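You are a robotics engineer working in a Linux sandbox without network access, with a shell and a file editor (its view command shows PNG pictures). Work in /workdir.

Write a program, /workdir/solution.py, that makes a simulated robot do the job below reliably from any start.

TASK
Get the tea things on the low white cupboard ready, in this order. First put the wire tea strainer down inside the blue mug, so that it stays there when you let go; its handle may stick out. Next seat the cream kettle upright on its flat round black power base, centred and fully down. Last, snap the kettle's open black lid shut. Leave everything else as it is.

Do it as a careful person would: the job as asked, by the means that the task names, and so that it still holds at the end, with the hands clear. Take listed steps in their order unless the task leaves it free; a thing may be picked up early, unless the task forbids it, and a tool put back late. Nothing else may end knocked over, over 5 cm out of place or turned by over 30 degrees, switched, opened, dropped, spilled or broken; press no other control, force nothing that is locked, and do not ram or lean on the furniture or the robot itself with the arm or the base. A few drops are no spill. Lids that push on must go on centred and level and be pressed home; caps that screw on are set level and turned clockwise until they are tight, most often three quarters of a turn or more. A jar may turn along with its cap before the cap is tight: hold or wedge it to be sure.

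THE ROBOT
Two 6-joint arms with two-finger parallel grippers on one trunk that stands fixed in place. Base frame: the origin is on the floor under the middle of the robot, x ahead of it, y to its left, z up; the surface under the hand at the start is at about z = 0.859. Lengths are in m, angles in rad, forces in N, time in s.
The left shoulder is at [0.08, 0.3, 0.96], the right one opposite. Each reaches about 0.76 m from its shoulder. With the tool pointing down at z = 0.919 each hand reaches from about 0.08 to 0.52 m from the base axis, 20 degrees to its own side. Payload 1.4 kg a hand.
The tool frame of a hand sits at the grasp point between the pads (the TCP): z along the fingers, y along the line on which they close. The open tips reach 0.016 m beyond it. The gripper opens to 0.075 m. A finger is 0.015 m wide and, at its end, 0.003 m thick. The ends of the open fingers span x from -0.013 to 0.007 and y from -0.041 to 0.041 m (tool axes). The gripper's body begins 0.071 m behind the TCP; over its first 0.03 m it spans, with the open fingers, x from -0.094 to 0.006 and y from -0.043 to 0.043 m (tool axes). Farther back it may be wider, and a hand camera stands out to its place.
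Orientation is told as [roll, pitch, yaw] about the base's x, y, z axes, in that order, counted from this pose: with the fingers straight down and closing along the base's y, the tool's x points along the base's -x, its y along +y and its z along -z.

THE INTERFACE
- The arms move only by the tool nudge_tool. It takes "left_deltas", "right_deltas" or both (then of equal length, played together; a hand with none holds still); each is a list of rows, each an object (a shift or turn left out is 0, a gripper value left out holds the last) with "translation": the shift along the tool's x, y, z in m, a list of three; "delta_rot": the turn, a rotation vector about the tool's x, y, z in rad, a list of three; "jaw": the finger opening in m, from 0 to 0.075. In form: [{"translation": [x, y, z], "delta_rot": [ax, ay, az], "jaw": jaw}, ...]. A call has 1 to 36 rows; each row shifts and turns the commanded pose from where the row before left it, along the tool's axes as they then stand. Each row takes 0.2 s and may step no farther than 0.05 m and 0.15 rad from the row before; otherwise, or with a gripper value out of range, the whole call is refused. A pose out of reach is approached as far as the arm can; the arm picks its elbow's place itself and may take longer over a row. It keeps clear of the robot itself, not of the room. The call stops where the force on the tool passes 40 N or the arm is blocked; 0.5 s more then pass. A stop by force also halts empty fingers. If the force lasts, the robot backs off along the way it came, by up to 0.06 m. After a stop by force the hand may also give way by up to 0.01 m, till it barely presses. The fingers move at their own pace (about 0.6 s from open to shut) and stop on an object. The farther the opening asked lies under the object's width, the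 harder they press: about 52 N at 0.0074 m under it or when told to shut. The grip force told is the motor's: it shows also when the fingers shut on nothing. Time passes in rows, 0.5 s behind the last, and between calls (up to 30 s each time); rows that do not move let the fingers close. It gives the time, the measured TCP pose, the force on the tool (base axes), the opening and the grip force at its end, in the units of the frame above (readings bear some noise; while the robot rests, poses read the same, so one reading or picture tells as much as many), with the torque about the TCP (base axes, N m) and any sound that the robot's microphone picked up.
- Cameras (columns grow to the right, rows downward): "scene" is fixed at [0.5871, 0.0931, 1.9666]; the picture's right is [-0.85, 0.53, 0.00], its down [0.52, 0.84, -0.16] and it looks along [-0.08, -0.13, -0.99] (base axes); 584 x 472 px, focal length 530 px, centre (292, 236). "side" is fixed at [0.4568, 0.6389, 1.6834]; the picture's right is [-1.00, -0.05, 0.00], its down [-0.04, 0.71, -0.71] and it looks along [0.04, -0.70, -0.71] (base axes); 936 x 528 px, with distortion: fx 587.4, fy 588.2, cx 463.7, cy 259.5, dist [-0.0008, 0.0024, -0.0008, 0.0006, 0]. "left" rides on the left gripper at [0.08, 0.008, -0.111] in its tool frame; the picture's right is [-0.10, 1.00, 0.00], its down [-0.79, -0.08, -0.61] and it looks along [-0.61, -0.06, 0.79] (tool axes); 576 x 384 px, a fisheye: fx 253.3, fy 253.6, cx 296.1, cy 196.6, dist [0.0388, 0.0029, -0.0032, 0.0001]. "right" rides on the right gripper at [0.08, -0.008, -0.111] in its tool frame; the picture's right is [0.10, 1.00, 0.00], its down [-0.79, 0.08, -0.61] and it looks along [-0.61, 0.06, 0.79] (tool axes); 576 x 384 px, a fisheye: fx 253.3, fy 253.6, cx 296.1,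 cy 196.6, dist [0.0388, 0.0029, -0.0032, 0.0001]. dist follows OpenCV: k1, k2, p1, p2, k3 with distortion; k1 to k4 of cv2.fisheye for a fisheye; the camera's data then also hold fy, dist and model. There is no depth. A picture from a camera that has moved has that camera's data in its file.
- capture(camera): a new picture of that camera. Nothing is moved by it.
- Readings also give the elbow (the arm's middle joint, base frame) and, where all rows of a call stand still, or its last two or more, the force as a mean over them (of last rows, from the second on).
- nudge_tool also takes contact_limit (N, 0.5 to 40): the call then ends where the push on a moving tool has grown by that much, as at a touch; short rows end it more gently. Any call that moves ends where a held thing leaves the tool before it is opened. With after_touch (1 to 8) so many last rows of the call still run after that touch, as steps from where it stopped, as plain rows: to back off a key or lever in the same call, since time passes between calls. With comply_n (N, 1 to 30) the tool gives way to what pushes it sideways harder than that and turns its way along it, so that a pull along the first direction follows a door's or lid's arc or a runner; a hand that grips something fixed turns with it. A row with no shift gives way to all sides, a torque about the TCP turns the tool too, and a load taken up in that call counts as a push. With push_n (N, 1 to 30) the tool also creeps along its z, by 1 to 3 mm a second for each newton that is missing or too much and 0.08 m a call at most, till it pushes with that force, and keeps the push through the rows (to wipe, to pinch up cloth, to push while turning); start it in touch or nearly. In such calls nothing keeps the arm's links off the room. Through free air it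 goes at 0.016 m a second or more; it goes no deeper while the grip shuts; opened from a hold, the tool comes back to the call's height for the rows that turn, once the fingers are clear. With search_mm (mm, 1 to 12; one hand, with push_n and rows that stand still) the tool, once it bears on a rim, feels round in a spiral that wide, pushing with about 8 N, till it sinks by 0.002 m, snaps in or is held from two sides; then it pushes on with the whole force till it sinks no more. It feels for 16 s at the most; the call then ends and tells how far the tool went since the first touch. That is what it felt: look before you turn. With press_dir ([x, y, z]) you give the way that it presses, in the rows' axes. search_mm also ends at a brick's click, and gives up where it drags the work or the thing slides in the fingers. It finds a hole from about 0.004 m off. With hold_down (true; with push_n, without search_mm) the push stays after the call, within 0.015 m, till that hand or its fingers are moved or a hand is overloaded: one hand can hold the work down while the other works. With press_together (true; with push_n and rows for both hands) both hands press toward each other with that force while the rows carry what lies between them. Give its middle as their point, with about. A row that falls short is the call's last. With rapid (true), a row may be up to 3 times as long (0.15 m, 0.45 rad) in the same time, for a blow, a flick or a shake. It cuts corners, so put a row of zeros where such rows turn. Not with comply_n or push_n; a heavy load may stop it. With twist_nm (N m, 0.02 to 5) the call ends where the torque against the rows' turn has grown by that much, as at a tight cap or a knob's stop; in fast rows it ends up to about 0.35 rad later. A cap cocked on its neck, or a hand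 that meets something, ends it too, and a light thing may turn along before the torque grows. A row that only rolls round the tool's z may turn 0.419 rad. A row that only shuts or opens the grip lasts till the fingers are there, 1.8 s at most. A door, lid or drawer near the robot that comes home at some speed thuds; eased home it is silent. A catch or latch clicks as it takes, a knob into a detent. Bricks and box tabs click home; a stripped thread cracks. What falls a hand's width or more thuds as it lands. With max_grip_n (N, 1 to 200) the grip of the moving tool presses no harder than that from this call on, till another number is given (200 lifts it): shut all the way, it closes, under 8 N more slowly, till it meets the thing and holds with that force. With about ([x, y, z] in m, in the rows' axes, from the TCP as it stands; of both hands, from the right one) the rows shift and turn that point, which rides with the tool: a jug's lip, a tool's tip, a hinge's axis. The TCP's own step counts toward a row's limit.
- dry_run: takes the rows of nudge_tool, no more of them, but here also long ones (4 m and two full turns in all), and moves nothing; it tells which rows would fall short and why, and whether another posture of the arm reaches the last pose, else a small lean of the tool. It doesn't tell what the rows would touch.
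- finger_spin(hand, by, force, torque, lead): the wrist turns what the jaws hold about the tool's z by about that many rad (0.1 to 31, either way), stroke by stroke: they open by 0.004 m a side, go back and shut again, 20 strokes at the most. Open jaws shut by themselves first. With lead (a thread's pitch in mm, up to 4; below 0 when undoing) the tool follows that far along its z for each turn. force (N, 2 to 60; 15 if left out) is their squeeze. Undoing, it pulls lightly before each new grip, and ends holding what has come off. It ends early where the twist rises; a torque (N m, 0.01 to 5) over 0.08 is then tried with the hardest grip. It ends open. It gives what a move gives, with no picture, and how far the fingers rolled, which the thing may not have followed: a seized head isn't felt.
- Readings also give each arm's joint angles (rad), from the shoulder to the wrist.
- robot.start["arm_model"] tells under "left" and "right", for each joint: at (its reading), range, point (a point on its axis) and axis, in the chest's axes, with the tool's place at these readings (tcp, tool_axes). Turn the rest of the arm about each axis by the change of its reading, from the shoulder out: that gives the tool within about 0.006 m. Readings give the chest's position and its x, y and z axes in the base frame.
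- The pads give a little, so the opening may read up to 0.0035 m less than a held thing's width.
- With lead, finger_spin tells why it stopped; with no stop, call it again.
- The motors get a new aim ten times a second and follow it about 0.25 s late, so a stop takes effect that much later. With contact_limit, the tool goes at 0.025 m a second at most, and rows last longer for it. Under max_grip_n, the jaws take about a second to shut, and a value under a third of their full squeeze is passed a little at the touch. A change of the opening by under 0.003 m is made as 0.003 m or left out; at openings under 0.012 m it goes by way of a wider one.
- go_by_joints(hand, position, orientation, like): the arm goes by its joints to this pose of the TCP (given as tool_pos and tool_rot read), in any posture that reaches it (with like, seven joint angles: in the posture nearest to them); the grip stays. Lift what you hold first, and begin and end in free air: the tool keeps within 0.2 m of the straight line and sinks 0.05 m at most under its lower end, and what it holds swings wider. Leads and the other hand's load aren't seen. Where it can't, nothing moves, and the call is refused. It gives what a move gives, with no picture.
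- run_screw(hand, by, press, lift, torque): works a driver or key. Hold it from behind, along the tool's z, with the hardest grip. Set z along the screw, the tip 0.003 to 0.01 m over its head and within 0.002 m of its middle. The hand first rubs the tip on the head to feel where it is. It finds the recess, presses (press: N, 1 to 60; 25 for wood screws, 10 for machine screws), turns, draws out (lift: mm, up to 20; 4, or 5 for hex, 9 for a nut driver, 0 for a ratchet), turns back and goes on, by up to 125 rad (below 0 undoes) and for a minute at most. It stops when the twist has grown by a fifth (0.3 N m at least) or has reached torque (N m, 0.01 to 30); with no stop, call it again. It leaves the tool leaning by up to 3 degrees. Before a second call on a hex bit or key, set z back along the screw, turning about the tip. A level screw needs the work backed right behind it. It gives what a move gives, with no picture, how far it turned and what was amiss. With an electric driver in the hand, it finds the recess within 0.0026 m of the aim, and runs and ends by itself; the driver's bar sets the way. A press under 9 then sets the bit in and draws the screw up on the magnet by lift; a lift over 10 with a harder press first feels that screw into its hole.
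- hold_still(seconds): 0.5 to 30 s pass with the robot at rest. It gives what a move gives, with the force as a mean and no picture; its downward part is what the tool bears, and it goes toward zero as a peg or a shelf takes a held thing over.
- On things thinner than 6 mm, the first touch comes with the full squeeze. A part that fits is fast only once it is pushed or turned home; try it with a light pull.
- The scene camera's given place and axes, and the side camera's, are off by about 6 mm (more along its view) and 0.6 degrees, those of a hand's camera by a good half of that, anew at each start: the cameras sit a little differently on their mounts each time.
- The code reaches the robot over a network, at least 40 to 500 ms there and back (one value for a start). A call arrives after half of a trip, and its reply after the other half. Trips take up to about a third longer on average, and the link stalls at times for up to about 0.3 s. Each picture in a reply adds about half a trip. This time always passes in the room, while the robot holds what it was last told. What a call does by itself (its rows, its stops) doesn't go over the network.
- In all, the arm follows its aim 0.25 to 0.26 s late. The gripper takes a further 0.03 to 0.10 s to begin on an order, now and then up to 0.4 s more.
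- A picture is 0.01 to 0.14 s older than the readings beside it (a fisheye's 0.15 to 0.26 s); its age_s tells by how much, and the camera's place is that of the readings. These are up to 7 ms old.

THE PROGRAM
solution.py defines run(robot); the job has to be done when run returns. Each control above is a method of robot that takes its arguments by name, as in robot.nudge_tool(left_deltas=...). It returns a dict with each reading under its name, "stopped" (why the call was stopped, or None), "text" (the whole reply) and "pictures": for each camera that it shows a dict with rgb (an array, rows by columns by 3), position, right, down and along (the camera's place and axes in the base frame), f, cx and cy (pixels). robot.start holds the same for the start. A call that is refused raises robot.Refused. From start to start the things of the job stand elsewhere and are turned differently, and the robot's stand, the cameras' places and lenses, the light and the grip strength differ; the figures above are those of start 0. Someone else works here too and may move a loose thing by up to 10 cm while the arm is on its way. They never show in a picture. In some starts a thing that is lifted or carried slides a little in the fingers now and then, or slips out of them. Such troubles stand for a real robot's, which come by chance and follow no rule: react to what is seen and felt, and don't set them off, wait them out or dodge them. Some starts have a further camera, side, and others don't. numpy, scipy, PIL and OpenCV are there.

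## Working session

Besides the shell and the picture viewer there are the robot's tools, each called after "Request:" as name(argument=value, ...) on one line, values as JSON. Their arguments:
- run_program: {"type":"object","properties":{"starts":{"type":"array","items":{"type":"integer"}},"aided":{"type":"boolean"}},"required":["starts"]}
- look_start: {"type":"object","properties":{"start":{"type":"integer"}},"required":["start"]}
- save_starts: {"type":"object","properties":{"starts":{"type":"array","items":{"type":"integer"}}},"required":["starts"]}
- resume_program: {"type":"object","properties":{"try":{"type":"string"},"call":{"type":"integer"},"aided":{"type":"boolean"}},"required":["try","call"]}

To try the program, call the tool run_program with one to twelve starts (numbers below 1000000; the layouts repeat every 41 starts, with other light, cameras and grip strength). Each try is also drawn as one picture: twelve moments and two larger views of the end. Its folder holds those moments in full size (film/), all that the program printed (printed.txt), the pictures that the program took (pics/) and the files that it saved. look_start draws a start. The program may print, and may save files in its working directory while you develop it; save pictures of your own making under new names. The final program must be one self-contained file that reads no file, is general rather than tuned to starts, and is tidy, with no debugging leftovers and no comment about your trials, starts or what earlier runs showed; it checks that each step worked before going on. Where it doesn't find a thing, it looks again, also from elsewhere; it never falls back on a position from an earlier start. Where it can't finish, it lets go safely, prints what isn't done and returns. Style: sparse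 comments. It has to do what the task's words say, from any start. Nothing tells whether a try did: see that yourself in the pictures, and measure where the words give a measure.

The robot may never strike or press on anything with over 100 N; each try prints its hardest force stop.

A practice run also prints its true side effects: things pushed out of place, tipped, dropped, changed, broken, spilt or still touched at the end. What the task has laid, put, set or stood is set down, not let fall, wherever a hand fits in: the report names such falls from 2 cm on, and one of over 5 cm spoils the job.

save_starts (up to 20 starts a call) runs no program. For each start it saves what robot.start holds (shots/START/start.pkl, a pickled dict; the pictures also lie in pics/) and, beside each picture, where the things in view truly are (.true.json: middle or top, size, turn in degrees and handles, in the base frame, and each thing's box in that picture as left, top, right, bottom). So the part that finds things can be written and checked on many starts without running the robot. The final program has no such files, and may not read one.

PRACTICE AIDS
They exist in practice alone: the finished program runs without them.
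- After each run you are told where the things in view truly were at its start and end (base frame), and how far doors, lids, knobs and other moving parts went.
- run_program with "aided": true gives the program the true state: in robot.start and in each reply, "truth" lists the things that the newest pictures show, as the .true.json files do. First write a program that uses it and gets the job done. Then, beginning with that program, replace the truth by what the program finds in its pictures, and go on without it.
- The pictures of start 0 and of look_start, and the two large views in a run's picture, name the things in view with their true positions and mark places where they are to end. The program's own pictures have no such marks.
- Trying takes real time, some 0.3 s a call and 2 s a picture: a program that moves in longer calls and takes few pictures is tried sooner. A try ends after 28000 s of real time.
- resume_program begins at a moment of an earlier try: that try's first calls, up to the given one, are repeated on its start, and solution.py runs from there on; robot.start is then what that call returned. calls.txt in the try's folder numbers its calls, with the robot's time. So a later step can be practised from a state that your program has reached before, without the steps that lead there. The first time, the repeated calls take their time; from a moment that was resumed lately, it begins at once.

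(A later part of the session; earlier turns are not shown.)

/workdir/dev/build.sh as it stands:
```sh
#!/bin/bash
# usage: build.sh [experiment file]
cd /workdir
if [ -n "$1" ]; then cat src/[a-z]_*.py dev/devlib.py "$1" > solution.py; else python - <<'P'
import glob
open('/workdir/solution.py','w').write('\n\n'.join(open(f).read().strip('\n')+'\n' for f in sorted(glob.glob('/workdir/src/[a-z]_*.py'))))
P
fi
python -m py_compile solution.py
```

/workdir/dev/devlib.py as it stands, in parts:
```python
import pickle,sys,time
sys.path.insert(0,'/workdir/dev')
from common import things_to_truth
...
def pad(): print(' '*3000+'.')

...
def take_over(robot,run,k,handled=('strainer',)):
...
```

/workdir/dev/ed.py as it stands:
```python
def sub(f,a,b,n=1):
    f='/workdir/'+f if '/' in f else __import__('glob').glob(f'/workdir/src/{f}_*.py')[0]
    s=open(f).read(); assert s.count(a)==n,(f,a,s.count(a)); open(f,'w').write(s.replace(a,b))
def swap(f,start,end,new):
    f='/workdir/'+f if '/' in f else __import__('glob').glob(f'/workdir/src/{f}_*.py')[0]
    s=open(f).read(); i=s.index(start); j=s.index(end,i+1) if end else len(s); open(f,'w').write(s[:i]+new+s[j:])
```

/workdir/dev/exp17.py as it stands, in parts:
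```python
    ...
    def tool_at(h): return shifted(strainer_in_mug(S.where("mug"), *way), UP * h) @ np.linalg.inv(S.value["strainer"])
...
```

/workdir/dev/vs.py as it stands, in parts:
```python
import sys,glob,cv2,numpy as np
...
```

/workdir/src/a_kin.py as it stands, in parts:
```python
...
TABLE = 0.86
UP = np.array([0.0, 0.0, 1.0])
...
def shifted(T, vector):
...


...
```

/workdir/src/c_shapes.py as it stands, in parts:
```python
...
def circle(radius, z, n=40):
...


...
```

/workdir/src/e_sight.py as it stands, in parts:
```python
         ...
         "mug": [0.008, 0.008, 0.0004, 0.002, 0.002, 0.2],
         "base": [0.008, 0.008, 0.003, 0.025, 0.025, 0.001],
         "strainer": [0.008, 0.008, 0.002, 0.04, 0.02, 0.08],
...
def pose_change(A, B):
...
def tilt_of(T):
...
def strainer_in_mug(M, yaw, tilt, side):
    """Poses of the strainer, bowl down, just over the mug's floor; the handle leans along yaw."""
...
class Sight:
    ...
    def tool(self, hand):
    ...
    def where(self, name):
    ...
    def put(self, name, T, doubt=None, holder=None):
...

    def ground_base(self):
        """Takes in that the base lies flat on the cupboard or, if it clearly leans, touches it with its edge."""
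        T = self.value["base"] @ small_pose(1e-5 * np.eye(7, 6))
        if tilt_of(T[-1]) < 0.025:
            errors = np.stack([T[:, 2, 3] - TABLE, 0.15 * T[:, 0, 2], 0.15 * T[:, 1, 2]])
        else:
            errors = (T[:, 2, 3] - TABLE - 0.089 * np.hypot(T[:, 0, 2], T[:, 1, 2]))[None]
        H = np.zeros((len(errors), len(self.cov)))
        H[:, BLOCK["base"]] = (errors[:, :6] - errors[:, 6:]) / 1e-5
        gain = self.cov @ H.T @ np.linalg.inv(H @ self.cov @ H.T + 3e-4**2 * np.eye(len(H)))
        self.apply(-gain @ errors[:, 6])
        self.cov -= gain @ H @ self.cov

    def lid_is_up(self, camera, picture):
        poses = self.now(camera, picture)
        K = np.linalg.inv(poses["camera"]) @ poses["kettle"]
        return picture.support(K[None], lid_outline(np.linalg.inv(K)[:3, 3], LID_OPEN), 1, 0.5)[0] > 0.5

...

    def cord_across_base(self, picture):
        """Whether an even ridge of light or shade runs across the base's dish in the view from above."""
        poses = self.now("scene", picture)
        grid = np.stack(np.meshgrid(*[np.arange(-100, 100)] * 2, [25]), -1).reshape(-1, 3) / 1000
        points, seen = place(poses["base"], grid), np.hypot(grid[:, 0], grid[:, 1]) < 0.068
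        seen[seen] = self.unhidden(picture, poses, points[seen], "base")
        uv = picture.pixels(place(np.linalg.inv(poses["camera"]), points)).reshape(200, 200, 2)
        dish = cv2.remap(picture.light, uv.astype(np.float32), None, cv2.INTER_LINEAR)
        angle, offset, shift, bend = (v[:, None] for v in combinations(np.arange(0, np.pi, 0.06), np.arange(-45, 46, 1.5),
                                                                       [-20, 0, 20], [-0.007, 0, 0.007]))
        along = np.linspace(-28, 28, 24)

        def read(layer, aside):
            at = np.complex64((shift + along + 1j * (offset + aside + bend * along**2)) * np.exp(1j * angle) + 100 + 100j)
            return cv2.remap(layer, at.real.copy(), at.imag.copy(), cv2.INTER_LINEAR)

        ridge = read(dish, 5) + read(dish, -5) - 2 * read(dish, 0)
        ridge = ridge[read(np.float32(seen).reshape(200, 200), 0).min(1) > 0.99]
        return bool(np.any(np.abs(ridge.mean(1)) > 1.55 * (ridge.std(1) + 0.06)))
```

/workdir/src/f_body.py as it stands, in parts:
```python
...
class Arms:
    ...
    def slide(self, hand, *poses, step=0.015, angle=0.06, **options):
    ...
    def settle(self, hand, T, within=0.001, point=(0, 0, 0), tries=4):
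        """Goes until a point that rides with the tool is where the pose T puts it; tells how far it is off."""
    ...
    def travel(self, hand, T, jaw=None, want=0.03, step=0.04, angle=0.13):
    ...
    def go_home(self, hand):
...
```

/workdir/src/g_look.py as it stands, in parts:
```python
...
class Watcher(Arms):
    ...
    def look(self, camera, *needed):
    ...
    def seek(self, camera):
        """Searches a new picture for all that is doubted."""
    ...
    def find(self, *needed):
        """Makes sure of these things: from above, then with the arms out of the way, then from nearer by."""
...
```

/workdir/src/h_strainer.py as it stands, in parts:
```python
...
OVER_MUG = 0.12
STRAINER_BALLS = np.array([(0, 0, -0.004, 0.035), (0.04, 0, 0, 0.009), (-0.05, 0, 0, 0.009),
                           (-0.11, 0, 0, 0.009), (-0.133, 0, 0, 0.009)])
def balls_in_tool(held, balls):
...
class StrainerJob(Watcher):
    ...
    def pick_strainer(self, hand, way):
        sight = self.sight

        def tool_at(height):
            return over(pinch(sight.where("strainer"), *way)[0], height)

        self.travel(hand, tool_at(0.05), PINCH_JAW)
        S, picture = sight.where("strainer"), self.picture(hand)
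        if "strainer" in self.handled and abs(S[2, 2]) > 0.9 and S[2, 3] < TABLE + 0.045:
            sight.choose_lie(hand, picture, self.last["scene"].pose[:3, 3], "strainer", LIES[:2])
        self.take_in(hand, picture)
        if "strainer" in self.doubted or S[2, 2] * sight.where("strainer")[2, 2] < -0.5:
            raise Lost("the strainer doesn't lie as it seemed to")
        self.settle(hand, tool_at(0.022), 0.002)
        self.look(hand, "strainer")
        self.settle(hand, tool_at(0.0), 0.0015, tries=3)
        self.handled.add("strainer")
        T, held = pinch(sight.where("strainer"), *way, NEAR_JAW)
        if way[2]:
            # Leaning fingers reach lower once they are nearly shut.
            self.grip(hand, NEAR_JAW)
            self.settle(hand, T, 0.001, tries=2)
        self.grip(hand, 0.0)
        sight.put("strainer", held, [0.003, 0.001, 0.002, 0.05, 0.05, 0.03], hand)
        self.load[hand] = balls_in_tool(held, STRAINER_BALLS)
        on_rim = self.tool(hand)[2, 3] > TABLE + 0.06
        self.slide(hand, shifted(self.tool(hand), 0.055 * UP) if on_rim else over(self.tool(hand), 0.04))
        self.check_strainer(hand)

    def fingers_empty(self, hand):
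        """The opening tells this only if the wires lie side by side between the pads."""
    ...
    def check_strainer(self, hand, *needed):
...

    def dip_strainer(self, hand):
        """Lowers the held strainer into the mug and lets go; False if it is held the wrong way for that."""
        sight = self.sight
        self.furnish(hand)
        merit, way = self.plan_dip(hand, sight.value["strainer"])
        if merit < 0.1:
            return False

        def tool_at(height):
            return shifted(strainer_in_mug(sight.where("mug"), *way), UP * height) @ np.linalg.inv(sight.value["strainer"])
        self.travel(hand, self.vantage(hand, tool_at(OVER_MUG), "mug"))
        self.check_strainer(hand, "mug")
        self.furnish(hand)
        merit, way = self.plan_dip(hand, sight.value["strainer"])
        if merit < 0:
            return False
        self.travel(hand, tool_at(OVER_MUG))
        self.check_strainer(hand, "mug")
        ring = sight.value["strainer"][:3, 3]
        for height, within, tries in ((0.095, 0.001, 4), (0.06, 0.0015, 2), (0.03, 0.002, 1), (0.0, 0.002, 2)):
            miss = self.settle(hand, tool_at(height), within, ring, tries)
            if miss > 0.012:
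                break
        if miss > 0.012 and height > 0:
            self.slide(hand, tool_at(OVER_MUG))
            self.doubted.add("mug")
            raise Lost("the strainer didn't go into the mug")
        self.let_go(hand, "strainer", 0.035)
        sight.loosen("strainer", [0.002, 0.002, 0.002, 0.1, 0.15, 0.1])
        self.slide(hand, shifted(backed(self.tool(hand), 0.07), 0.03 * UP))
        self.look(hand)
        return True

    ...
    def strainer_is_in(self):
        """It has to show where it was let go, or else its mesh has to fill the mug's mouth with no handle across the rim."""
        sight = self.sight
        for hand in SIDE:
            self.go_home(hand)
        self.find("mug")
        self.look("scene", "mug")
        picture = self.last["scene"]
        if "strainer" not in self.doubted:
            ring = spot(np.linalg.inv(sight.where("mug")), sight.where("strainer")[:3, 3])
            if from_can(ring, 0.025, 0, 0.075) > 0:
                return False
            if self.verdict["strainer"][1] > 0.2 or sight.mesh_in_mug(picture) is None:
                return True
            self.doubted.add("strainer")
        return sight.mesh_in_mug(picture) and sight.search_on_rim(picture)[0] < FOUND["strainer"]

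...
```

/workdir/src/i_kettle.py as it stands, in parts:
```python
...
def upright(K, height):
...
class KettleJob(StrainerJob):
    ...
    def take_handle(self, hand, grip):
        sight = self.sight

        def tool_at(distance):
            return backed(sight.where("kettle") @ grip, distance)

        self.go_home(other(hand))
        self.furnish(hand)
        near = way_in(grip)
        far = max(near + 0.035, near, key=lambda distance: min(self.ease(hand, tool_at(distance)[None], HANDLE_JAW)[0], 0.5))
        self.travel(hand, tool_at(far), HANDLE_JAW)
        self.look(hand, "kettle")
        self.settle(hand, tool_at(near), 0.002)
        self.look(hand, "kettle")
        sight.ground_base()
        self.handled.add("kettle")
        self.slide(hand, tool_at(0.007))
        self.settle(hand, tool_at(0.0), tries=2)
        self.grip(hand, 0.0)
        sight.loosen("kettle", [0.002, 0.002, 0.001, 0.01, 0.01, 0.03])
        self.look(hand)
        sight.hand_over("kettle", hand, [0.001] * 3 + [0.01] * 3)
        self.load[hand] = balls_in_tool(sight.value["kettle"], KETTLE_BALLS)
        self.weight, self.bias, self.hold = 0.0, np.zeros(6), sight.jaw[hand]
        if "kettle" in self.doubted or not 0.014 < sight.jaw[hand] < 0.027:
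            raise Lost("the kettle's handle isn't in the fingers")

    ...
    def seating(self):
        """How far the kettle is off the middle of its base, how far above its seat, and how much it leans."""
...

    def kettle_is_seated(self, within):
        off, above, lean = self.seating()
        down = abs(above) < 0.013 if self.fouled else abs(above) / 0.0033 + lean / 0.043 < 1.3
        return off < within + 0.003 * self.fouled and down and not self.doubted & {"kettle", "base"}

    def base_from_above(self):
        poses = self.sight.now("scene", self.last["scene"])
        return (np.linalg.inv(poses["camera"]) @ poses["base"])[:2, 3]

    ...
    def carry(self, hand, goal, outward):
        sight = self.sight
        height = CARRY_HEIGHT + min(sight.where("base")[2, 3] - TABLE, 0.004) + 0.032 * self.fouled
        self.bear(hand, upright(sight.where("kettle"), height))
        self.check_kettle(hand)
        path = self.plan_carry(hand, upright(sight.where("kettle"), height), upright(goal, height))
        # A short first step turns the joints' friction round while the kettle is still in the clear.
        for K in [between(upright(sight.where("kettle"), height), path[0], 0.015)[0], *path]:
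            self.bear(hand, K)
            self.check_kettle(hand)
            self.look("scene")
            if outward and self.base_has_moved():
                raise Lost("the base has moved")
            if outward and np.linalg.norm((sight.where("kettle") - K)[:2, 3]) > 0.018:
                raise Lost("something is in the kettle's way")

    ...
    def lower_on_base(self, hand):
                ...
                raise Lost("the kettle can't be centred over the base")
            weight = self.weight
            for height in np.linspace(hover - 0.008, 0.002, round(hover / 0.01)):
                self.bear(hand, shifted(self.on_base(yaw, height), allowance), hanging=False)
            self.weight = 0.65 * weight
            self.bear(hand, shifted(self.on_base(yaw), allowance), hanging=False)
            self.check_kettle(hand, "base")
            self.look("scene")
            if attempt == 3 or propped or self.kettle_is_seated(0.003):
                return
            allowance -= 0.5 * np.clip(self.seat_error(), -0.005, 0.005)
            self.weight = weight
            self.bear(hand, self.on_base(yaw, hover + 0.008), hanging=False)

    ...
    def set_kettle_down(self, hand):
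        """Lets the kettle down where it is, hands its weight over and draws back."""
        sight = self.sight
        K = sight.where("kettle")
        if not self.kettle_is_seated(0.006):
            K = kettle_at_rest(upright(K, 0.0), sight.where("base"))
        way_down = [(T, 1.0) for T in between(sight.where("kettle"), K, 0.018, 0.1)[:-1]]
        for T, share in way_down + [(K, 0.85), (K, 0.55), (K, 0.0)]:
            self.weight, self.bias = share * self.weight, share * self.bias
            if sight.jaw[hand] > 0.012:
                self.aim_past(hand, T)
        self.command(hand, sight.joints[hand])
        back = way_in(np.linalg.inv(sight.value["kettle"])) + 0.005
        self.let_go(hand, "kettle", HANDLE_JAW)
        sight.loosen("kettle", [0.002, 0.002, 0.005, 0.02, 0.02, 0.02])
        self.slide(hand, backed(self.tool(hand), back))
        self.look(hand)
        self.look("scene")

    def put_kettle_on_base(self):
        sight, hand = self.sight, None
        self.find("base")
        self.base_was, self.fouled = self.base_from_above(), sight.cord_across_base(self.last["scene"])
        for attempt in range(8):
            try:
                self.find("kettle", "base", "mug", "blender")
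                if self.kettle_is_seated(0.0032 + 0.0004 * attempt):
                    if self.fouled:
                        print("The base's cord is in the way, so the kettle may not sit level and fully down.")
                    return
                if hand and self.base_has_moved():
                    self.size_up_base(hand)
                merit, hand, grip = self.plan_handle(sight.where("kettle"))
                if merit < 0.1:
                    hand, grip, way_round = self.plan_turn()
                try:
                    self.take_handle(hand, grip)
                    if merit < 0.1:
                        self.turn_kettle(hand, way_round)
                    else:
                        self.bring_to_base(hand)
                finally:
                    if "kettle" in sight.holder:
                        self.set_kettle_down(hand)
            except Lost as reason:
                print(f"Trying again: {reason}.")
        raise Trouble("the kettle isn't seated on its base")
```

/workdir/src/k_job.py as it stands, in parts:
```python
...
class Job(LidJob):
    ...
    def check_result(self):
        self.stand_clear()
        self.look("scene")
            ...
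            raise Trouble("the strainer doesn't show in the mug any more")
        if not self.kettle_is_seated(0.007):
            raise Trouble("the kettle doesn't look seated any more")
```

```bash
cd /workdir; python dev/vs.py 044_start36 2 3 4 5 8 9; sed -n 25,45p runs/043_start36/calls.txt | cut -c1-260
```

```text
25 66.1 s hold_still
26 66.2 s capture
27 73.8 s nudge_tool
28 74.9 s hold_still
29 75.1 s capture
30 76.7 s nudge_tool
31 77.6 s nudge_tool
32 78.7 s nudge_tool
33 80.3 s nudge_tool
34 81.4 s nudge_tool
35 82.8 s nudge_tool
36 85.0 s nudge_tool
37 85.2 s capture
38 86.9 s capture
39 90.8 s nudge_tool
40 92.0 s hold_still
41 92.1 s capture
42 96.2 s nudge_tool
43 96.3 s capture
44 98.5 s capture
45 100.5 s capture
```

View /tmp/m1.png

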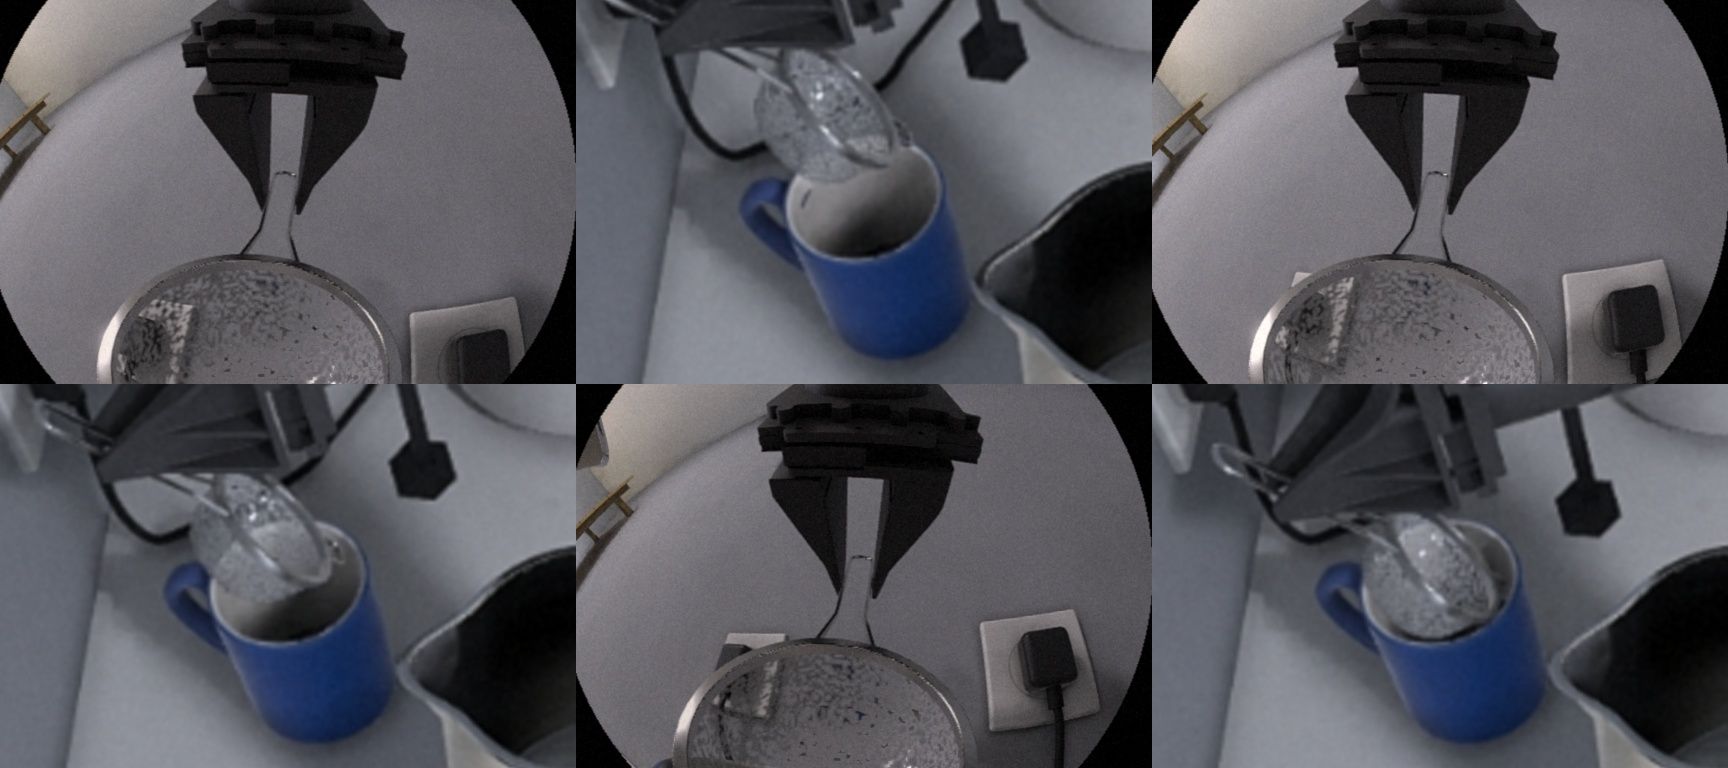

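```bash
cd /workdir; cat src/b_world.py src/c_shapes.py
```

```text
# ---------------------------------------------------------------- keeping clear


def _hand_balls():
    balls = [(0.0, 0.0, -0.12, 0.010), (0.03, 0.0, -0.12, 0.010), (0.055, 0.0, -0.12, 0.010), (0.087, 0.0, -0.12, 0.022)]
    balls += [(x, y, -0.086, 0.019) for x in (-0.078, -0.044, -0.01) for y in (-0.028, 0.0, 0.028)]
    balls += [(-0.044, 0.0, z, 0.033) for z in (-0.115, -0.14, -0.166)]
    return np.array(balls)


HAND_BALLS = _hand_balls()
FINGER_BALLS = np.array([(-0.002, 0.002, 0.011, 0.005), (-0.004, 0.003, -0.002, 0.008), (-0.008, 0.006, -0.018, 0.011),
                         (-0.005, 0.009, -0.036, 0.012), (-0.022, 0.006, -0.036, 0.011), (-0.008, 0.012, -0.056, 0.015),
                         (-0.036, 0.01, -0.056, 0.013), (-0.06, 0.006, -0.061, 0.010), (-0.083, 0.006, -0.064, 0.010)])


def robot_balls(hand, q, jaw, load=None):
    """Centres and radii of balls round the arm, then the fingers, then what is carried."""
    T, (shoulder, elbow, knuckle, wrist, motor) = forward(hand, q)
    arm = [(shoulder + (elbow - shoulder) * k, 0.04) for k in (0.5, 0.75, 1)]
    arm += [(elbow + (knuckle - elbow) * k, 0.045) for k in (0.17, 0.34, 0.5, 0.67, 0.84, 1)]
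    arm += [((knuckle + wrist) / 2, 0.038), (wrist + 0.04 * motor, 0.037), (wrist + 0.07 * motor, 0.038)]
    finger = FINGER_BALLS + [0, jaw / 2, 0, 0]
    tool = np.vstack([HAND_BALLS, finger, finger * [1, -1, 1, 1]] + ([] if load is None else [load]))
    centres = np.concatenate([np.stack([c for c, _ in arm], -2), place(T, tool[:, :3])], -2)
    return centres, np.r_[[r for _, r in arm], tool[:, 3]]


FIRST_FINGER_BALL = 12 + len(HAND_BALLS)


def from_can(p, radius, low, high, at=(0.0, 0.0)):
    side = np.hypot(p[..., 0] - at[0], p[..., 1] - at[1]) - radius
    over = np.maximum(p[..., 2] - high, low - p[..., 2])
    return np.hypot(np.maximum(side, 0), np.maximum(over, 0)) + np.minimum(np.maximum(side, over), 0)


def from_bar(p, a, b, radius):
    a, d = np.asarray(a, float), np.subtract(b, a)
    k = np.clip((p - a) @ d / (d @ d), 0, 1)
    return np.linalg.norm(p - a - k[..., None] * d, axis=-1) - radius


def from_part(name, p):
    """Distance of points, given in a thing's own frame, from one of its parts."""
    if name == "kettle":
        body = from_can(p, np.interp(p[..., 2], [0.05, 0.2], [0.079, 0.064]), 0, 0.2)
        spout = from_bar(p, (-0.05, 0, 0.17), (-0.07, 0, 0.19), 0.012)
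        switch = from_bar(p, (0.035, -0.06, 0.024), (0.058, -0.1, 0.024), 0.016)
        return np.min([body, spout, switch], 0)
    if name == "kettle handle":
        corners = [(0.06, 0, 0.176), (0.122, 0, 0.172), (0.126, 0, 0.05), (0.07, 0, 0.04)]
        return np.min([from_bar(p, a, b, 0.013) for a, b in zip(corners, corners[1:])], 0)
    if name == "kettle lid":
        disc = from_can(p[..., [1, 2, 0]], 0.064, 0.043, 0.07, (0.0, 0.26))
        return np.minimum(disc, from_bar(p, (0.06, 0, 0.263), (0.08, 0, 0.265), 0.013))
    if name == "mug":
        return np.minimum(from_can(p, 0.04, 0, 0.095), from_bar(p, (0.062, 0, 0.035), (0.062, 0, 0.065), 0.016))
    if name == "base":
        return from_can(p, 0.09, 0, 0.026)
    if name == "strainer":
        return np.minimum(from_can(p, 0.038, -0.033, 0.002), from_bar(p, (0.04, 0, 0), (-0.134, 0, 0), 0.008))
    if name == "blender":
        body = np.minimum(from_can(p, 0.086, 0, 0.14), from_can(p, 0.075, 0, 0.385))
        dial = from_bar(p, (-0.07, 0, 0.085), (-0.082, 0, 0.085), 0.026)
        return np.minimum(np.minimum(body, dial), from_bar(p, (0, -0.105, 0.23), (0, -0.105, 0.33), 0.02))
    raise KeyError(name)


class Room:
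    """What the arms have to keep clear of; the poses of things are in the base frame."""

    def __init__(self):
        self.things = {}
        self.front, self.wall = 0.3, 0.9
        self.lid_open = True
        self.bars = []

    def distance(self, p, skip=()):
        gaps = [self.wall - p[..., 0], from_can(p, 0.04, 0, 2.0),
                np.hypot(np.maximum(p[..., 0] - 0.17, 0), np.maximum(p[..., 2] - 0.9, 0))]
        if "table" not in skip:
            gaps.append(p[..., 2] - TABLE)
        for name in ("kettle", "kettle handle", "kettle lid", "mug", "base", "strainer", "blender"):
            T = self.things.get(name.split()[0])
            if T is not None and name not in skip and (self.lid_open or name != "kettle lid"):
                gaps.append(from_part(name, (p - T[:3, 3]) @ T[:3, :3]))
        gaps += [from_bar(p, *bar) for bar in self.bars]
        return np.min(gaps, 0)

    def clearance(self, hand, q, jaw, load=None, touch=(), skip=()):
        """Least gap round the arm; fingers and load may meet the parts in touch, everything those in skip."""
        centres, radii = robot_balls(hand, q, jaw, load)
        n = FIRST_FINGER_BALL
        arm = self.distance(centres[..., :n, :], skip) - radii[:n]
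        tips = self.distance(centres[..., n:, :], (*skip, *touch)) - radii[n:]
        gap = np.minimum(arm.min(-1), tips.min(-1))
        # A load is kept over the cupboard.
        return gap if load is None else np.minimum(gap, centres[..., -len(load), 0] - self.front)


def joint_line(a, b, step=0.04):
    n = max(1, int(np.ceil(np.abs(b - a).max() / step)))
    return a + (b - a) * np.arange(1, n + 1)[:, None] / n


def find_way(gap, start, goal, rng, want=0.03):
    """Joint path with the best blend of shortness and room; gap(q) tells the room at each posture."""
    ends = gap(np.stack([start, goal]))

    def rate(stops):
        path = np.vstack([joint_line(a, b) for a, b in zip([start, *stops], [*stops, goal])])
        away = np.stack([np.abs(path - start).max(1), np.abs(path - goal).max(1)], 1)
        need = np.minimum(want, (np.minimum(ends, want) - 0.003 + 0.05 * away).min(1))
        short = np.maximum(need - gap(path), 0).max()
        return 0.04 * len(path) + 400 * short, short, path

    best, stops = rate([]), []
    for attempt in range(700):
        if best[1] == 0 and (not stops or attempt > 120):
            break
        if stops and attempt % 3:
            trial = [s + rng.normal(0, rng.choice([0.05, 0.2]), 6) for s in stops]
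        else:
            shares = np.sort(rng.uniform(0.1, 0.9, rng.integers(1, 3)))
            trial = [start + k * (goal - start) + rng.normal(0, 0.4, 6) for k in shares]
        trial = [np.clip(s, Q_LOW + 0.15, Q_HIGH - 0.15) for s in trial]
        rated = rate(trial)
        if rated[0] < best[0]:
            best, stops = rated, trial
    return best[2] if best[1] < 0.4 * want else None


# ---------------------------------------------------------------- outlines
# An outline is a table of edge points: place, tangent, outward direction and kind.
# A thing's frame stands on the surface with x toward its handle; the strainer's lies in its ring, x away from the handle.

DARK, BLUE, CREAM, WIRE, STEP = range(5)
X_AXIS, Y_AXIS = np.eye(3)[:2]
HINGE = np.array([0.062, 0.0, 0.199])
LID_OPEN, LID_AJAR = 1.43, 0.05
SEAT, MUG_FLOOR, MUG_HEIGHT = 0.0165, 0.007, 0.095
CUPBOARD_FRONT, CUPBOARD_BACK = -0.1936, 0.27


def edges(points, along, outward, kind, keep=True):
    n = len(points)
    table = np.hstack([points, np.broadcast_to(along, (n, 3)), np.broadcast_to(outward, (n, 3)), np.full((n, 1), kind)])
    return table[np.broadcast_to(keep, n)]


def moved_edges(T, table):
    axes = T[:3, :3].T
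    return np.hstack([place(T, table[:, :3]), table[:, 3:6] @ axes, table[:, 6:9] @ axes, table[:, 9:]])


def circle(radius, z, n=40):
    a = (np.arange(n) + 0.5) * 2 * np.pi / n
    return heading(a) * radius + UP * z, heading(a + np.pi / 2), heading(a)


def line(a, b, outward, kind, n):
    a, d = np.asarray(a, float), np.subtract(b, a)
    return edges(a + d * ((np.arange(n) + 0.5) / n)[:, None], unit(d), outward, kind)


def facing(eye, points, normals):
    return (unit(eye - points) * normals).sum(1)


def flanks(eye, heights, radii, kind, n):
    z = np.linspace(heights[0] + 0.01, heights[-1] - 0.012, n)
    r = np.interp(z, heights, radii)
    slope = (np.interp(z + 1e-3, heights, radii) - r)[:, None] / 1e-3
    c = (r + slope[:, 0] * (eye[2] - z)) / max(np.hypot(eye[0], eye[1]), 1e-6)
    outs = [heading(np.arctan2(eye[1], eye[0]) + s * np.arccos(np.clip(c, -1, 1))) for s in (1, -1)]
    return [edges(o * r[:, None] + UP * z[:, None], o * slope + UP, o - UP * slope, kind, np.abs(c) < 0.9) for o in outs]


def tube(eye, path, radius, kind):
    middle = np.insert(np.array(path, float), 1, 0, axis=1)
    along = unit(np.gradient(middle, axis=0))
    across = np.cross(along, unit(eye - middle))
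    keep = np.linalg.norm(across, axis=1) > 0.4
    return [edges(middle + s * radius * unit(across), along, s * unit(across), kind, keep) for s in (1, -1)]


def lid_pose(angle):
    return pose(HINGE, turn(Y_AXIS * angle)) @ pose([-0.06, 0, 0], np.eye(3))


def lid_outline(eye, angle):
    """The lid as a lens that is cut off straight at the spout."""
    T, half = lid_pose(angle), np.array([0.0587, 0.0587, 0.0085])
    eye = spot(np.linalg.inv(T), eye)
    view = unit(eye / half)
    u = unit(np.cross(view, [0.3, 0.2, 1]))
    _, along, out = circle(1, 0, 36)
    basis = np.stack([u, np.cross(view, u), view])
    along, out = along @ basis, out @ basis
    keep = (out[:, 0] > -0.68) & ((out[:, 0] < 0.85) | (np.abs(out[:, 2]) > 0.5))
    if angle < 0.5:
        keep &= out[:, :2] @ unit(eye)[:2] < 0.1
    parts = [edges(out * half + [0, 0, 0.001], unit(along * half), unit(out / half), DARK, keep)]
    if angle > 0.5 and abs(unit(eye)[2]) > 0.5:
        parts.append(line((-0.042, -0.035, 0.002), (-0.042, 0.035, 0.002), -X_AXIS, DARK, 7))
    return moved_edges(T, np.vstack(parts))


def kettle_outline(eye, lid, on_base):
    p, t, o = circle(0.078, 0.0, 56)
    front = facing(eye, p, o)
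    parts = [edges(p, t, -UP, DARK, (front > 0.15) & (not on_base)),
             edges(circle(0.0787, 0.0137, 56)[0], t, 0.3 * UP - o, DARK, front > (-0.07 if on_base else 0.15))]
    parts += flanks(eye, [0.015, 0.04, 0.08, 0.19], [0.0787, 0.077, 0.0726, 0.0594], CREAM, 12)
    if eye[2] > 0.3:
        p, t, o = circle(0.0556, 0.19)
        parts.append(edges(p, t, o, DARK, (np.abs(o[:, 0]) < 0.73) & ((facing(eye, p, o) > 0.1) | (lid > 0.5))))
    path = [(0.078, 0.177), (0.088, 0.178), (0.098, 0.178), (0.107, 0.174), (0.115, 0.167), (0.12, 0.157)]
    path += [(0.1216 + 0.0051 * k, 0.146 - 0.076 * k) for k in np.linspace(0, 1, 9)]
    path += [(0.1255, 0.061), (0.1205, 0.052), (0.112, 0.0445), (0.102, 0.041), (0.092, 0.039)]
    parts += tube(eye, path, 0.0109, DARK)
    parts.append(lid_outline(eye, lid))
    if eye[2] > 0.3:
        near, far, half, z = 0.099, 0.123, 0.0125, 0.026
        paddle = [line((near, s * half, z), (far, s * half, z), s * Y_AXIS, DARK, 3) for s in (1, -1)]
        paddle.append(line((far, -half, z), (far, half, z), X_AXIS, DARK, 3))
        parts.append(moved_edges(pose([0, 0, 0], turn(-1.047 * UP)), np.vstack(paddle)))
    return parts


def mug_handle_outline(eye):
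    table = np.vstack(tube(eye, [(0.047, 0.078), (0.055, 0.078), (0.063, 0.073), (0.069, 0.064), (0.071, 0.054),
                                 (0.069, 0.044), (0.062, 0.035), (0.052, 0.029)], 0.0065, BLUE))
    sight = table[:, None, :3] + unit(eye - table[:, None, :3]) * np.linspace(-0.12, 0.12, 41)[:, None]
    return table[from_can(sight, 0.039, 0, MUG_HEIGHT).min(1) > 0.001]


def mug_outline(eye):
    p, t, o = circle(0.036, 0.0, 28)
    front = facing(eye, p, o) > 0.15
    parts = [edges(p, t, -UP, BLUE, front), edges(circle(0.0382, 0.0922, 28)[0], t, UP, BLUE, front)]
    parts += flanks(eye, [0, 0.095], [0.0362, 0.0384], BLUE, 7)
    parts.append(mug_handle_outline(eye))
    if unit(eye)[2] > 0.8:
        parts.append(edges(circle(0.0372, 0.094, 28)[0], t, -o, DARK))
        p = circle(0.031, 0.009, 28)[0]
        at_rim = p + (eye - p) * (MUG_HEIGHT - 0.009) / (eye[2] - 0.009)
        parts.append(edges(p, t, o, DARK, np.hypot(at_rim[:, 0], at_rim[:, 1]) < 0.032))
    return parts


def base_outline(eye):
    n = 128 if np.linalg.norm(eye) < 0.4 else 64
    p, t, o = circle(0.0894, 0.0, n)
    front = facing(eye, p, o)
    return [edges(p, t, o, DARK, front > 0), edges(circle(0.0899, 0.0186, n)[0], t, o, DARK, front <= 0)]


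def strainer_outline(eye):
    near = np.linalg.norm(eye) < 0.28
    parts = [edges(*circle(0.0366, 0, 44), STEP) if near else edges(*circle(0.0338, 0, 44), WIRE)]
    for s in (1, -1):
        parts.append(line((-0.038, s * 0.0095, -0.001), (-0.055, s * 0.006, -0.001), Y_AXIS, WIRE, 6 if near else 3))
        parts.append(line((-0.055, s * 0.006, -0.001), (-0.133, s * 0.0078, -0.0015), Y_AXIS, WIRE, 13))
    p, t, o = circle(0.0075, -0.0015, 12)
    parts.append(edges(p - 0.1325 * X_AXIS, t, o, WIRE, o[:, 0] < 0))
    return parts


def blender_outline(eye):
    p, t, o = circle(0.0515, 0.148, 28)
    parts = [edges(p, t, -UP, DARK, facing(eye, p, o) > 0.15)]
    p, t, o = circle(0.0362, 0, 20)
    dial = moved_edges(pose([-0.08, 0, 0.0806], turn(-1.51 * Y_AXIS)), edges(p, t, o, DARK))
    parts.append(dial[unit(eye - dial[:, :3])[:, 0] < -0.4])
    parts.append(edges(*circle(0.0735, 0.356), DARK, eye[2] > 0.8))
    if eye[2] > 0.8:
        parts += [line((-0.085, -0.034, 0.081), (-0.085, 0.034, 0.081), -X_AXIS, DARK, 8)]
    parts.append(line((CUPBOARD_FRONT, -0.1, -0.003), (CUPBOARD_FRONT, 0.68, -0.003), X_AXIS, WIRE, 36))
    return parts


def gripper_hulls(jaw):
    hulls = [[(x, y, z) for x in (-0.095, 0.003) for y in (-0.047, 0.047) for z in (-0.068, -0.1)]]
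    finger = [(0.005, 0, 0.016), (0.005, 0.003, 0.016), (-0.008, 0, 0.016), (0.005, 0.008, -0.011),
              (0.005, 0.024, -0.05), (0.005, 0.024, -0.068), (0.005, 0, -0.068), (-0.05, 0, -0.046), (-0.05, 0.02, -0.068)]
    hulls += [[(x, s * (jaw / 2 + y), z) for x, y, z in finger] for s in (1, -1)]
    return [np.array(h) for h in hulls]


def outline(name, eye, lid, on_base=False):
    """The edges of a thing as seen from eye, a point in the thing's own frame."""
    if name == "kettle":
        return np.vstack(kettle_outline(eye, lid, on_base))
    return np.vstack({"mug": mug_outline, "base": base_outline, "blender": blender_outline, "strainer": strainer_outline}[name](eye))
```

```bash
cd /workdir; cat > /tmp/e1.py <<'E'
import sys; sys.path.insert(0,'/workdir/dev')
from ed import *
sub('h','''        ring = sight.value["strainer"][:3, 3]
        for height, within, tries in ((0.095, 0.001, 4), (0.06, 0.0015, 2), (0.03, 0.002, 1), (0.0, 0.002, 2)):
            miss = self.settle(hand, tool_at(height), within, ring, tries)
            if miss > 0.012:
                break
        if miss > 0.012 and height > 0:
            self.slide(hand, tool_at(OVER_MUG))
''','''        if not self.lower_into_mug(hand, tool_at(0.0)):
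            self.slide(hand, tool_at(OVER_MUG))
''')
sub('h','''    def dip_strainer(self, hand):
''','''    def lower_into_mug(self, hand, down):
        """The bowl is a close fit in the mouth; where it sticks on the rim, a small circle frees it."""
        ring = self.sight.value["strainer"][:3, 3]
        for height, within, tries in ((0.095, 0.001, 4), (0.06, 0.0015, 2), (0.03, 0.002, 1), (0.0, 0.002, 2)):
            T = shifted(down, height * UP)
            miss = self.settle(hand, T, within, ring, tries)
            if miss > 0.008 and height:
                self.slide(hand, *shifted(T, circle(0.005, 0, 7)[0]), step=0.004)
                if self.settle(hand, T, within, ring, 1) > 0.012:
                    return False
        return True

    def dip_strainer(self, hand):
''')
sub('h','''        self.check_strainer(hand)

    def fingers_empty''','''        self.lifted = self.tool(hand)
        self.check_strainer(hand)

    def fingers_empty''')
sub('h','''                    self.find("mug")
                    if "strainer" in self.doubted or not self.dip_strainer(hand):
''','''                    if "mug" in self.doubted:
                        self.travel(hand, self.lifted)
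                        self.seek("scene")
                    if self.doubted & {"mug", "strainer"} or not self.dip_strainer(hand):
''')
# kettle
sub('e','"base": [0.008, 0.008, 0.003, 0.025, 0.025, 0.001]','"base": [0.008, 0.008, 0.0005, 0.003, 0.003, 0.001]')
swap('e','    def ground_base(self):','    def lid_is_up','')
sub('e','''> 0.55)


    def cord''','''> 0.55)

    def cord''')
sub('i','''        sight.ground_base()
        self.handled.add("kettle")''','''        self.handled.add("kettle")''')
sub('i','''        sight.ground_base()
        self.go_home(hand)
        self.look("scene", "base")
        self.base_was = self.base_from_above()
        self.fouled |= tilt_of(sight.where("base")) > 0.08
''','''        if tilt_of(sight.where("base")) > 0.08:
            self.fouled = True
        else:
            sight.put("base", upright(sight.where("base"), 0.0))
        self.go_home(hand)
        self.look("scene", "base")
        self.base_was = self.base_from_above()
''')
sub('i','CARRY_HEIGHT + min(sight.where("base")[2, 3] - TABLE, 0.004) + 0.032 * self.fouled','CARRY_HEIGHT + 0.034 * self.fouled')
E
python /tmp/e1.py; grep -n "def shifted" -A6 src/a_kin.py; grep -v '^$' runs/043_start35/printed.txt | cut -c1-150 | sed -n 8,70p
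```

```text
49:def shifted(T, vector):
50-    return pose(T[..., :3, 3] + vector, T[..., :3, :3])
51-
52-
53-def backed(T, distance):
54-    return shifted(T, -distance * T[..., :3, 2])
55-
10 t62 r dip_strainer 
11 t69 s strainer_is_in 
== put_strainer_in_mug t69
Done: strainer in the mug.
12 t75 l take_handle 
13 t79 l take_handle 
14 t86 l take_handle 
15 t86 s bring_to_base ke75/7 j19.2 in[ 65  -2 132] z2 W0.0
16 t91 l lift_kettle ke96/5 j19.2 in[ 76  -3 126] z7 W9.0
17 t93 l lift_kettle ke96/5 j19.2 in[ 77  -3 126] z20 W10.0
18 t96 l carry ke94/4 j19.2 in[ 77  -3 126] z34 W10.5
19 t99 l carry ke96/4 j19.2 in[ 77  -3 125] z49 W10.0
21 t102 l carry ke96/4 j19.2 in[ 77  -3 125] z38 W10.0
23 t106 l carry ke98/4 ba100/6 j19.2 in[ 77  -2 125] z39 W10.1
25 t110 l carry ke97/4 ba100/5 j19.2 in[ 77  -3 125] z42 W10.6
27 t114 l carry ke95/4 ba100/4 j19.2 in[ 77  -3 124] z41 W10.5
29 t118 l carry ke94/4 j19.2 in[ 77  -3 125] z45 W10.0
31 t122 l carry ke92/4 j19.2 in[ 77  -3 125] z41 W10.5
33 t126 l carry ke93/4 j19.2 in[ 77  -3 125] z47 W10.0
35 t129 l carry ke96/5 ba93/1 j19.2 in[ 77  -3 125] z42 W10.0 seat 2.1 25.6 0.5
37 t133 l lower_on_base ke94/5 ba93/1 j19.2 in[ 77  -3 125] z30 W10.3 seat 0.6 13.6 0.1
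38 t133 s lower_on_base ke77/5 j19.2 in[ 77  -3 125] z29 W10.3 seat 1.0 12.8 0.3
39 t138 l lower_on_base ke98/5 ba90/1 j19.2 in[ 77  -2 125] z17 W6.7 seat 4.2 0.7 0.6
40 t138 s lower_on_base ke82/6 ba56/1 j19.2 in[ 77  -2 125] z17 W6.7 seat 5.1 0.6 0.6
41 t142 l lower_on_base ke96/5 ba93/1 j19.2 in[ 77  -3 125] z29 W10.4 seat 3.1 12.3 0.4
42 t142 s lower_on_base ke77/5 ba62/1 j19.2 in[ 77  -3 125] z28 W10.4 seat 1.6 11.8 0.2
43 t147 l lower_on_base ke98/5 ba92/1 j19.2 in[ 77  -3 125] z17 W6.7 seat 2.3 0.6 0.2
44 t147 s lower_on_base ke76/5 j19.2 in[ 77  -3 125] z17 W6.7 seat 1.8 0.3 0.1
45 t156 l set_kettle_dow ba67/1 seat 3.8 -5.4 0.9
46 t156 s set_kettle_dow ba100/3 seat 1.2 -4.5 0.7
47 t160 l take_handle ba96/3 seat 0.9 -0.5 0.6
48 t164 l take_handle ba95/2 seat 1.8 0.2 0.5
49 t170 l take_handle ba88/2 seat 2.9 0.7 0.6
50 t170 s bring_to_base ke74/5 ba75/1 j19.2 in[ 63   0 134] z17 W0.0 seat 2.2 0.3 0.5
51 t175 l lift_kettle ke94/5 ba80/1 j19.2 in[ 75  -2 127] z24 W9.0 seat 10.0 8.0 4.6
52 t178 l lift_kettle ke98/5 ba88/1 j19.2 in[ 80  -2 124] z25 W10.0 seat 7.7 9.0 3.2
  !! stopped (left hand): the held thing left the tool; the commanded pose is now the measured one
53 t186 l set_kettle_dow  DOUBT kettle
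54 t186 s set_kettle_dow ba77/4 DOUBT kettle
Trying again: the kettle can't be carried on: it has slipped in the fingers.
55 t186 s find ba80/4 DOUBT kettle
56 t186 s find ba76/4 seat 5.5 0.6 0.1
57 t199 l take_handle ba92/2 seat 4.8 0.9 0.2
58 t203 l take_handle ba92/2 seat 4.8 1.0 0.2
59 t210 l take_handle ba91/2 seat 4.8 0.9 0.2
60 t210 s bring_to_base ke59/5 ba77/2 j19.2 in[ 64   1 135] z17 W0.0 seat 4.0 0.6 0.1
61 t216 l lift_kettle ke97/5 ba80/1 j19.2 in[ 80  -1 126] z25 W9.0 seat 15.2 9.0 5.9
62 t218 l lift_kettle ke100/5 ba100/1 j19.2 in[ 81  -1 125] z26 W10.0 seat 6.2 9.2 2.1
63 t221 l lift_kettle ke98/5 ba100/1 j19.2 in[ 81  -1 125] z41 W11.0 seat 5.2 24.5 0.5
64 t224 l lower_on_base ke100/5 ba100/1 j19.2 in[ 81  -1 124] z29 W10.9 seat 3.0 12.2 0.1
65 t224 s lower_on_base ke59/5 ba75/2 j19.2 in[ 81  -1 124] z28 W10.9 seat 3.3 11.7 0.2
66 t228 l lower_on_base ke100/5 ba100/1 j19.2 in[ 81  -1 125] z29 W10.7 seat 2.1 13.0 0.5
67 t228 s lower_on_base ke73/5 ba75/2 j19.2 in[ 81  -1 124] z29 W10.7 seat 1.0 12.5 0.2
68 t233 l lower_on_base ke100/5 ba89/1 j19.2 in[ 81  -1 124] z16 W6.9 seat 1.6 -0.6 0.3
69 t233 s lower_on_base ke65/5 ba93/2 j19.2 in[ 81  -1 124] z16 W6.9 seat 3.1 -0.0 0.4
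70 t237 l lower_on_base ke98/5 ba100/1 j19.2 in[ 81  -1 124] z30 W10.4 seat 5.5 13.3 0.8
71 t237 s lower_on_base ke70/5 ba91/2 j19.2 in[ 81  -1 124] z29 W10.4 seat 3.7 13.0 0.6
72 t242 l lower_on_base ke100/5 ba93/1 j19.2 in[ 81  -1 124] z16 W6.7 seat 0.8 0.0 0.1
73 t242 s lower_on_base ke69/5 ba93/2 j19.2 in[ 81  -1 124] z17 W6.7 seat 0.2 0.4 0.1
74 t252 l set_kettle_dow ba55/2 seat 6.1 -7.2 0.9
75 t252 s set_kettle_dow ba91/3 seat 0.6 -6.1 0.4
76 t256 l take_handle ba82/3 seat 7.2 -8.5 3.5
77 t260 l take_handle ba89/4 seat 5.9 -8.6 5.4
```

```bash
cd /workdir; cat > /tmp/e1.py <<'E'
import sys; sys.path.insert(0,'/workdir/dev')
from ed import *
swap('i','    def kettle_is_seated','    def base_from_above','''    def kettle_is_seated(self, lenience):
        """A kettle that has caught on the base's rim stands some millimetres high or leans by a few degrees."""
        off, above, lean = self.seating()
        down = above < 0.013 if self.fouled else max(above, 0) / 0.0033 + lean / 0.043 < 1.25 + 0.45 * lenience
        return off < 0.003 * (1 + lenience + self.fouled) and down and not self.doubted & {"kettle", "base"}

''')
sub('i','self.kettle_is_seated(0.003)','self.kettle_is_seated(0.0)')
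sub('i','self.kettle_is_seated(0.006)','self.kettle_is_seated(1.0)')
sub('i','self.kettle_is_seated(0.0032 + 0.0004 * attempt)','self.kettle_is_seated(0.1 + 0.15 * attempt)')
sub('k','self.kettle_is_seated(0.007)','self.kettle_is_seated(1.4)')
E
python /tmp/e1.py
cat > dev/exp18.py <<'E'
def mug_true(B):
    for cam in ('side','scene'):
        try: r=B.robot.capture(camera=cam)
        except Exception: continue
        for t in r.get('truth',[]):
            if 'mug' in t['name'] and 'centre' in t: return np.array(t['centre']),t.get('tilt')
def run(robot):
    B=take_over(robot,'043_start36',14); S=B.sight; hand='right'; B.load[hand]=balls_in_tool(S.value['strainer'],STRAINER_BALLS); B.look(hand); way=(0.358,0.55,1)
    m0=mug_true(B)[0]; M=S.where('mug').copy(); print('mug est-true',(M[:3,3]-m0)[:2]*1e3)
    _settle=B.settle
    def st(*a):
        m=_settle(*a); print(f'{m*1e3:.1f}',end=' '); return m
    B.settle=st
    for d in ([0,0],[0,.004],[0,-.004],[.004,0],[-.004,0],[0,.008],[0,-.008],[.008,0],[-.008,0],[0,-.012],[0,0]):
        m=mug_true(B)[0]; off=(m-m0)*[1,1,0]+[*d,0]
        def tool_at(h): return shifted(strainer_in_mug(M, *way), UP * h+off) @ np.linalg.inv(S.value["strainer"])
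        B.slide(hand,tool_at(0.12)); print(d,end=' ')
        ok=B.lower_into_mug(hand,tool_at(0)); m2,tilt=mug_true(B); print(ok,'mug moved',((m2-m)*1e3).round(1),tilt)
        B.slide(hand,tool_at(0.12)); held=S.value['strainer'].copy(); B.check_strainer(hand); S.put('mug',shifted(M,off)); print('   slid',(pose_change(held,S.value['strainer'])*1e3).round())
    pad()
E
dev/build.sh dev/exp18.py
```

```text
(no output)
```

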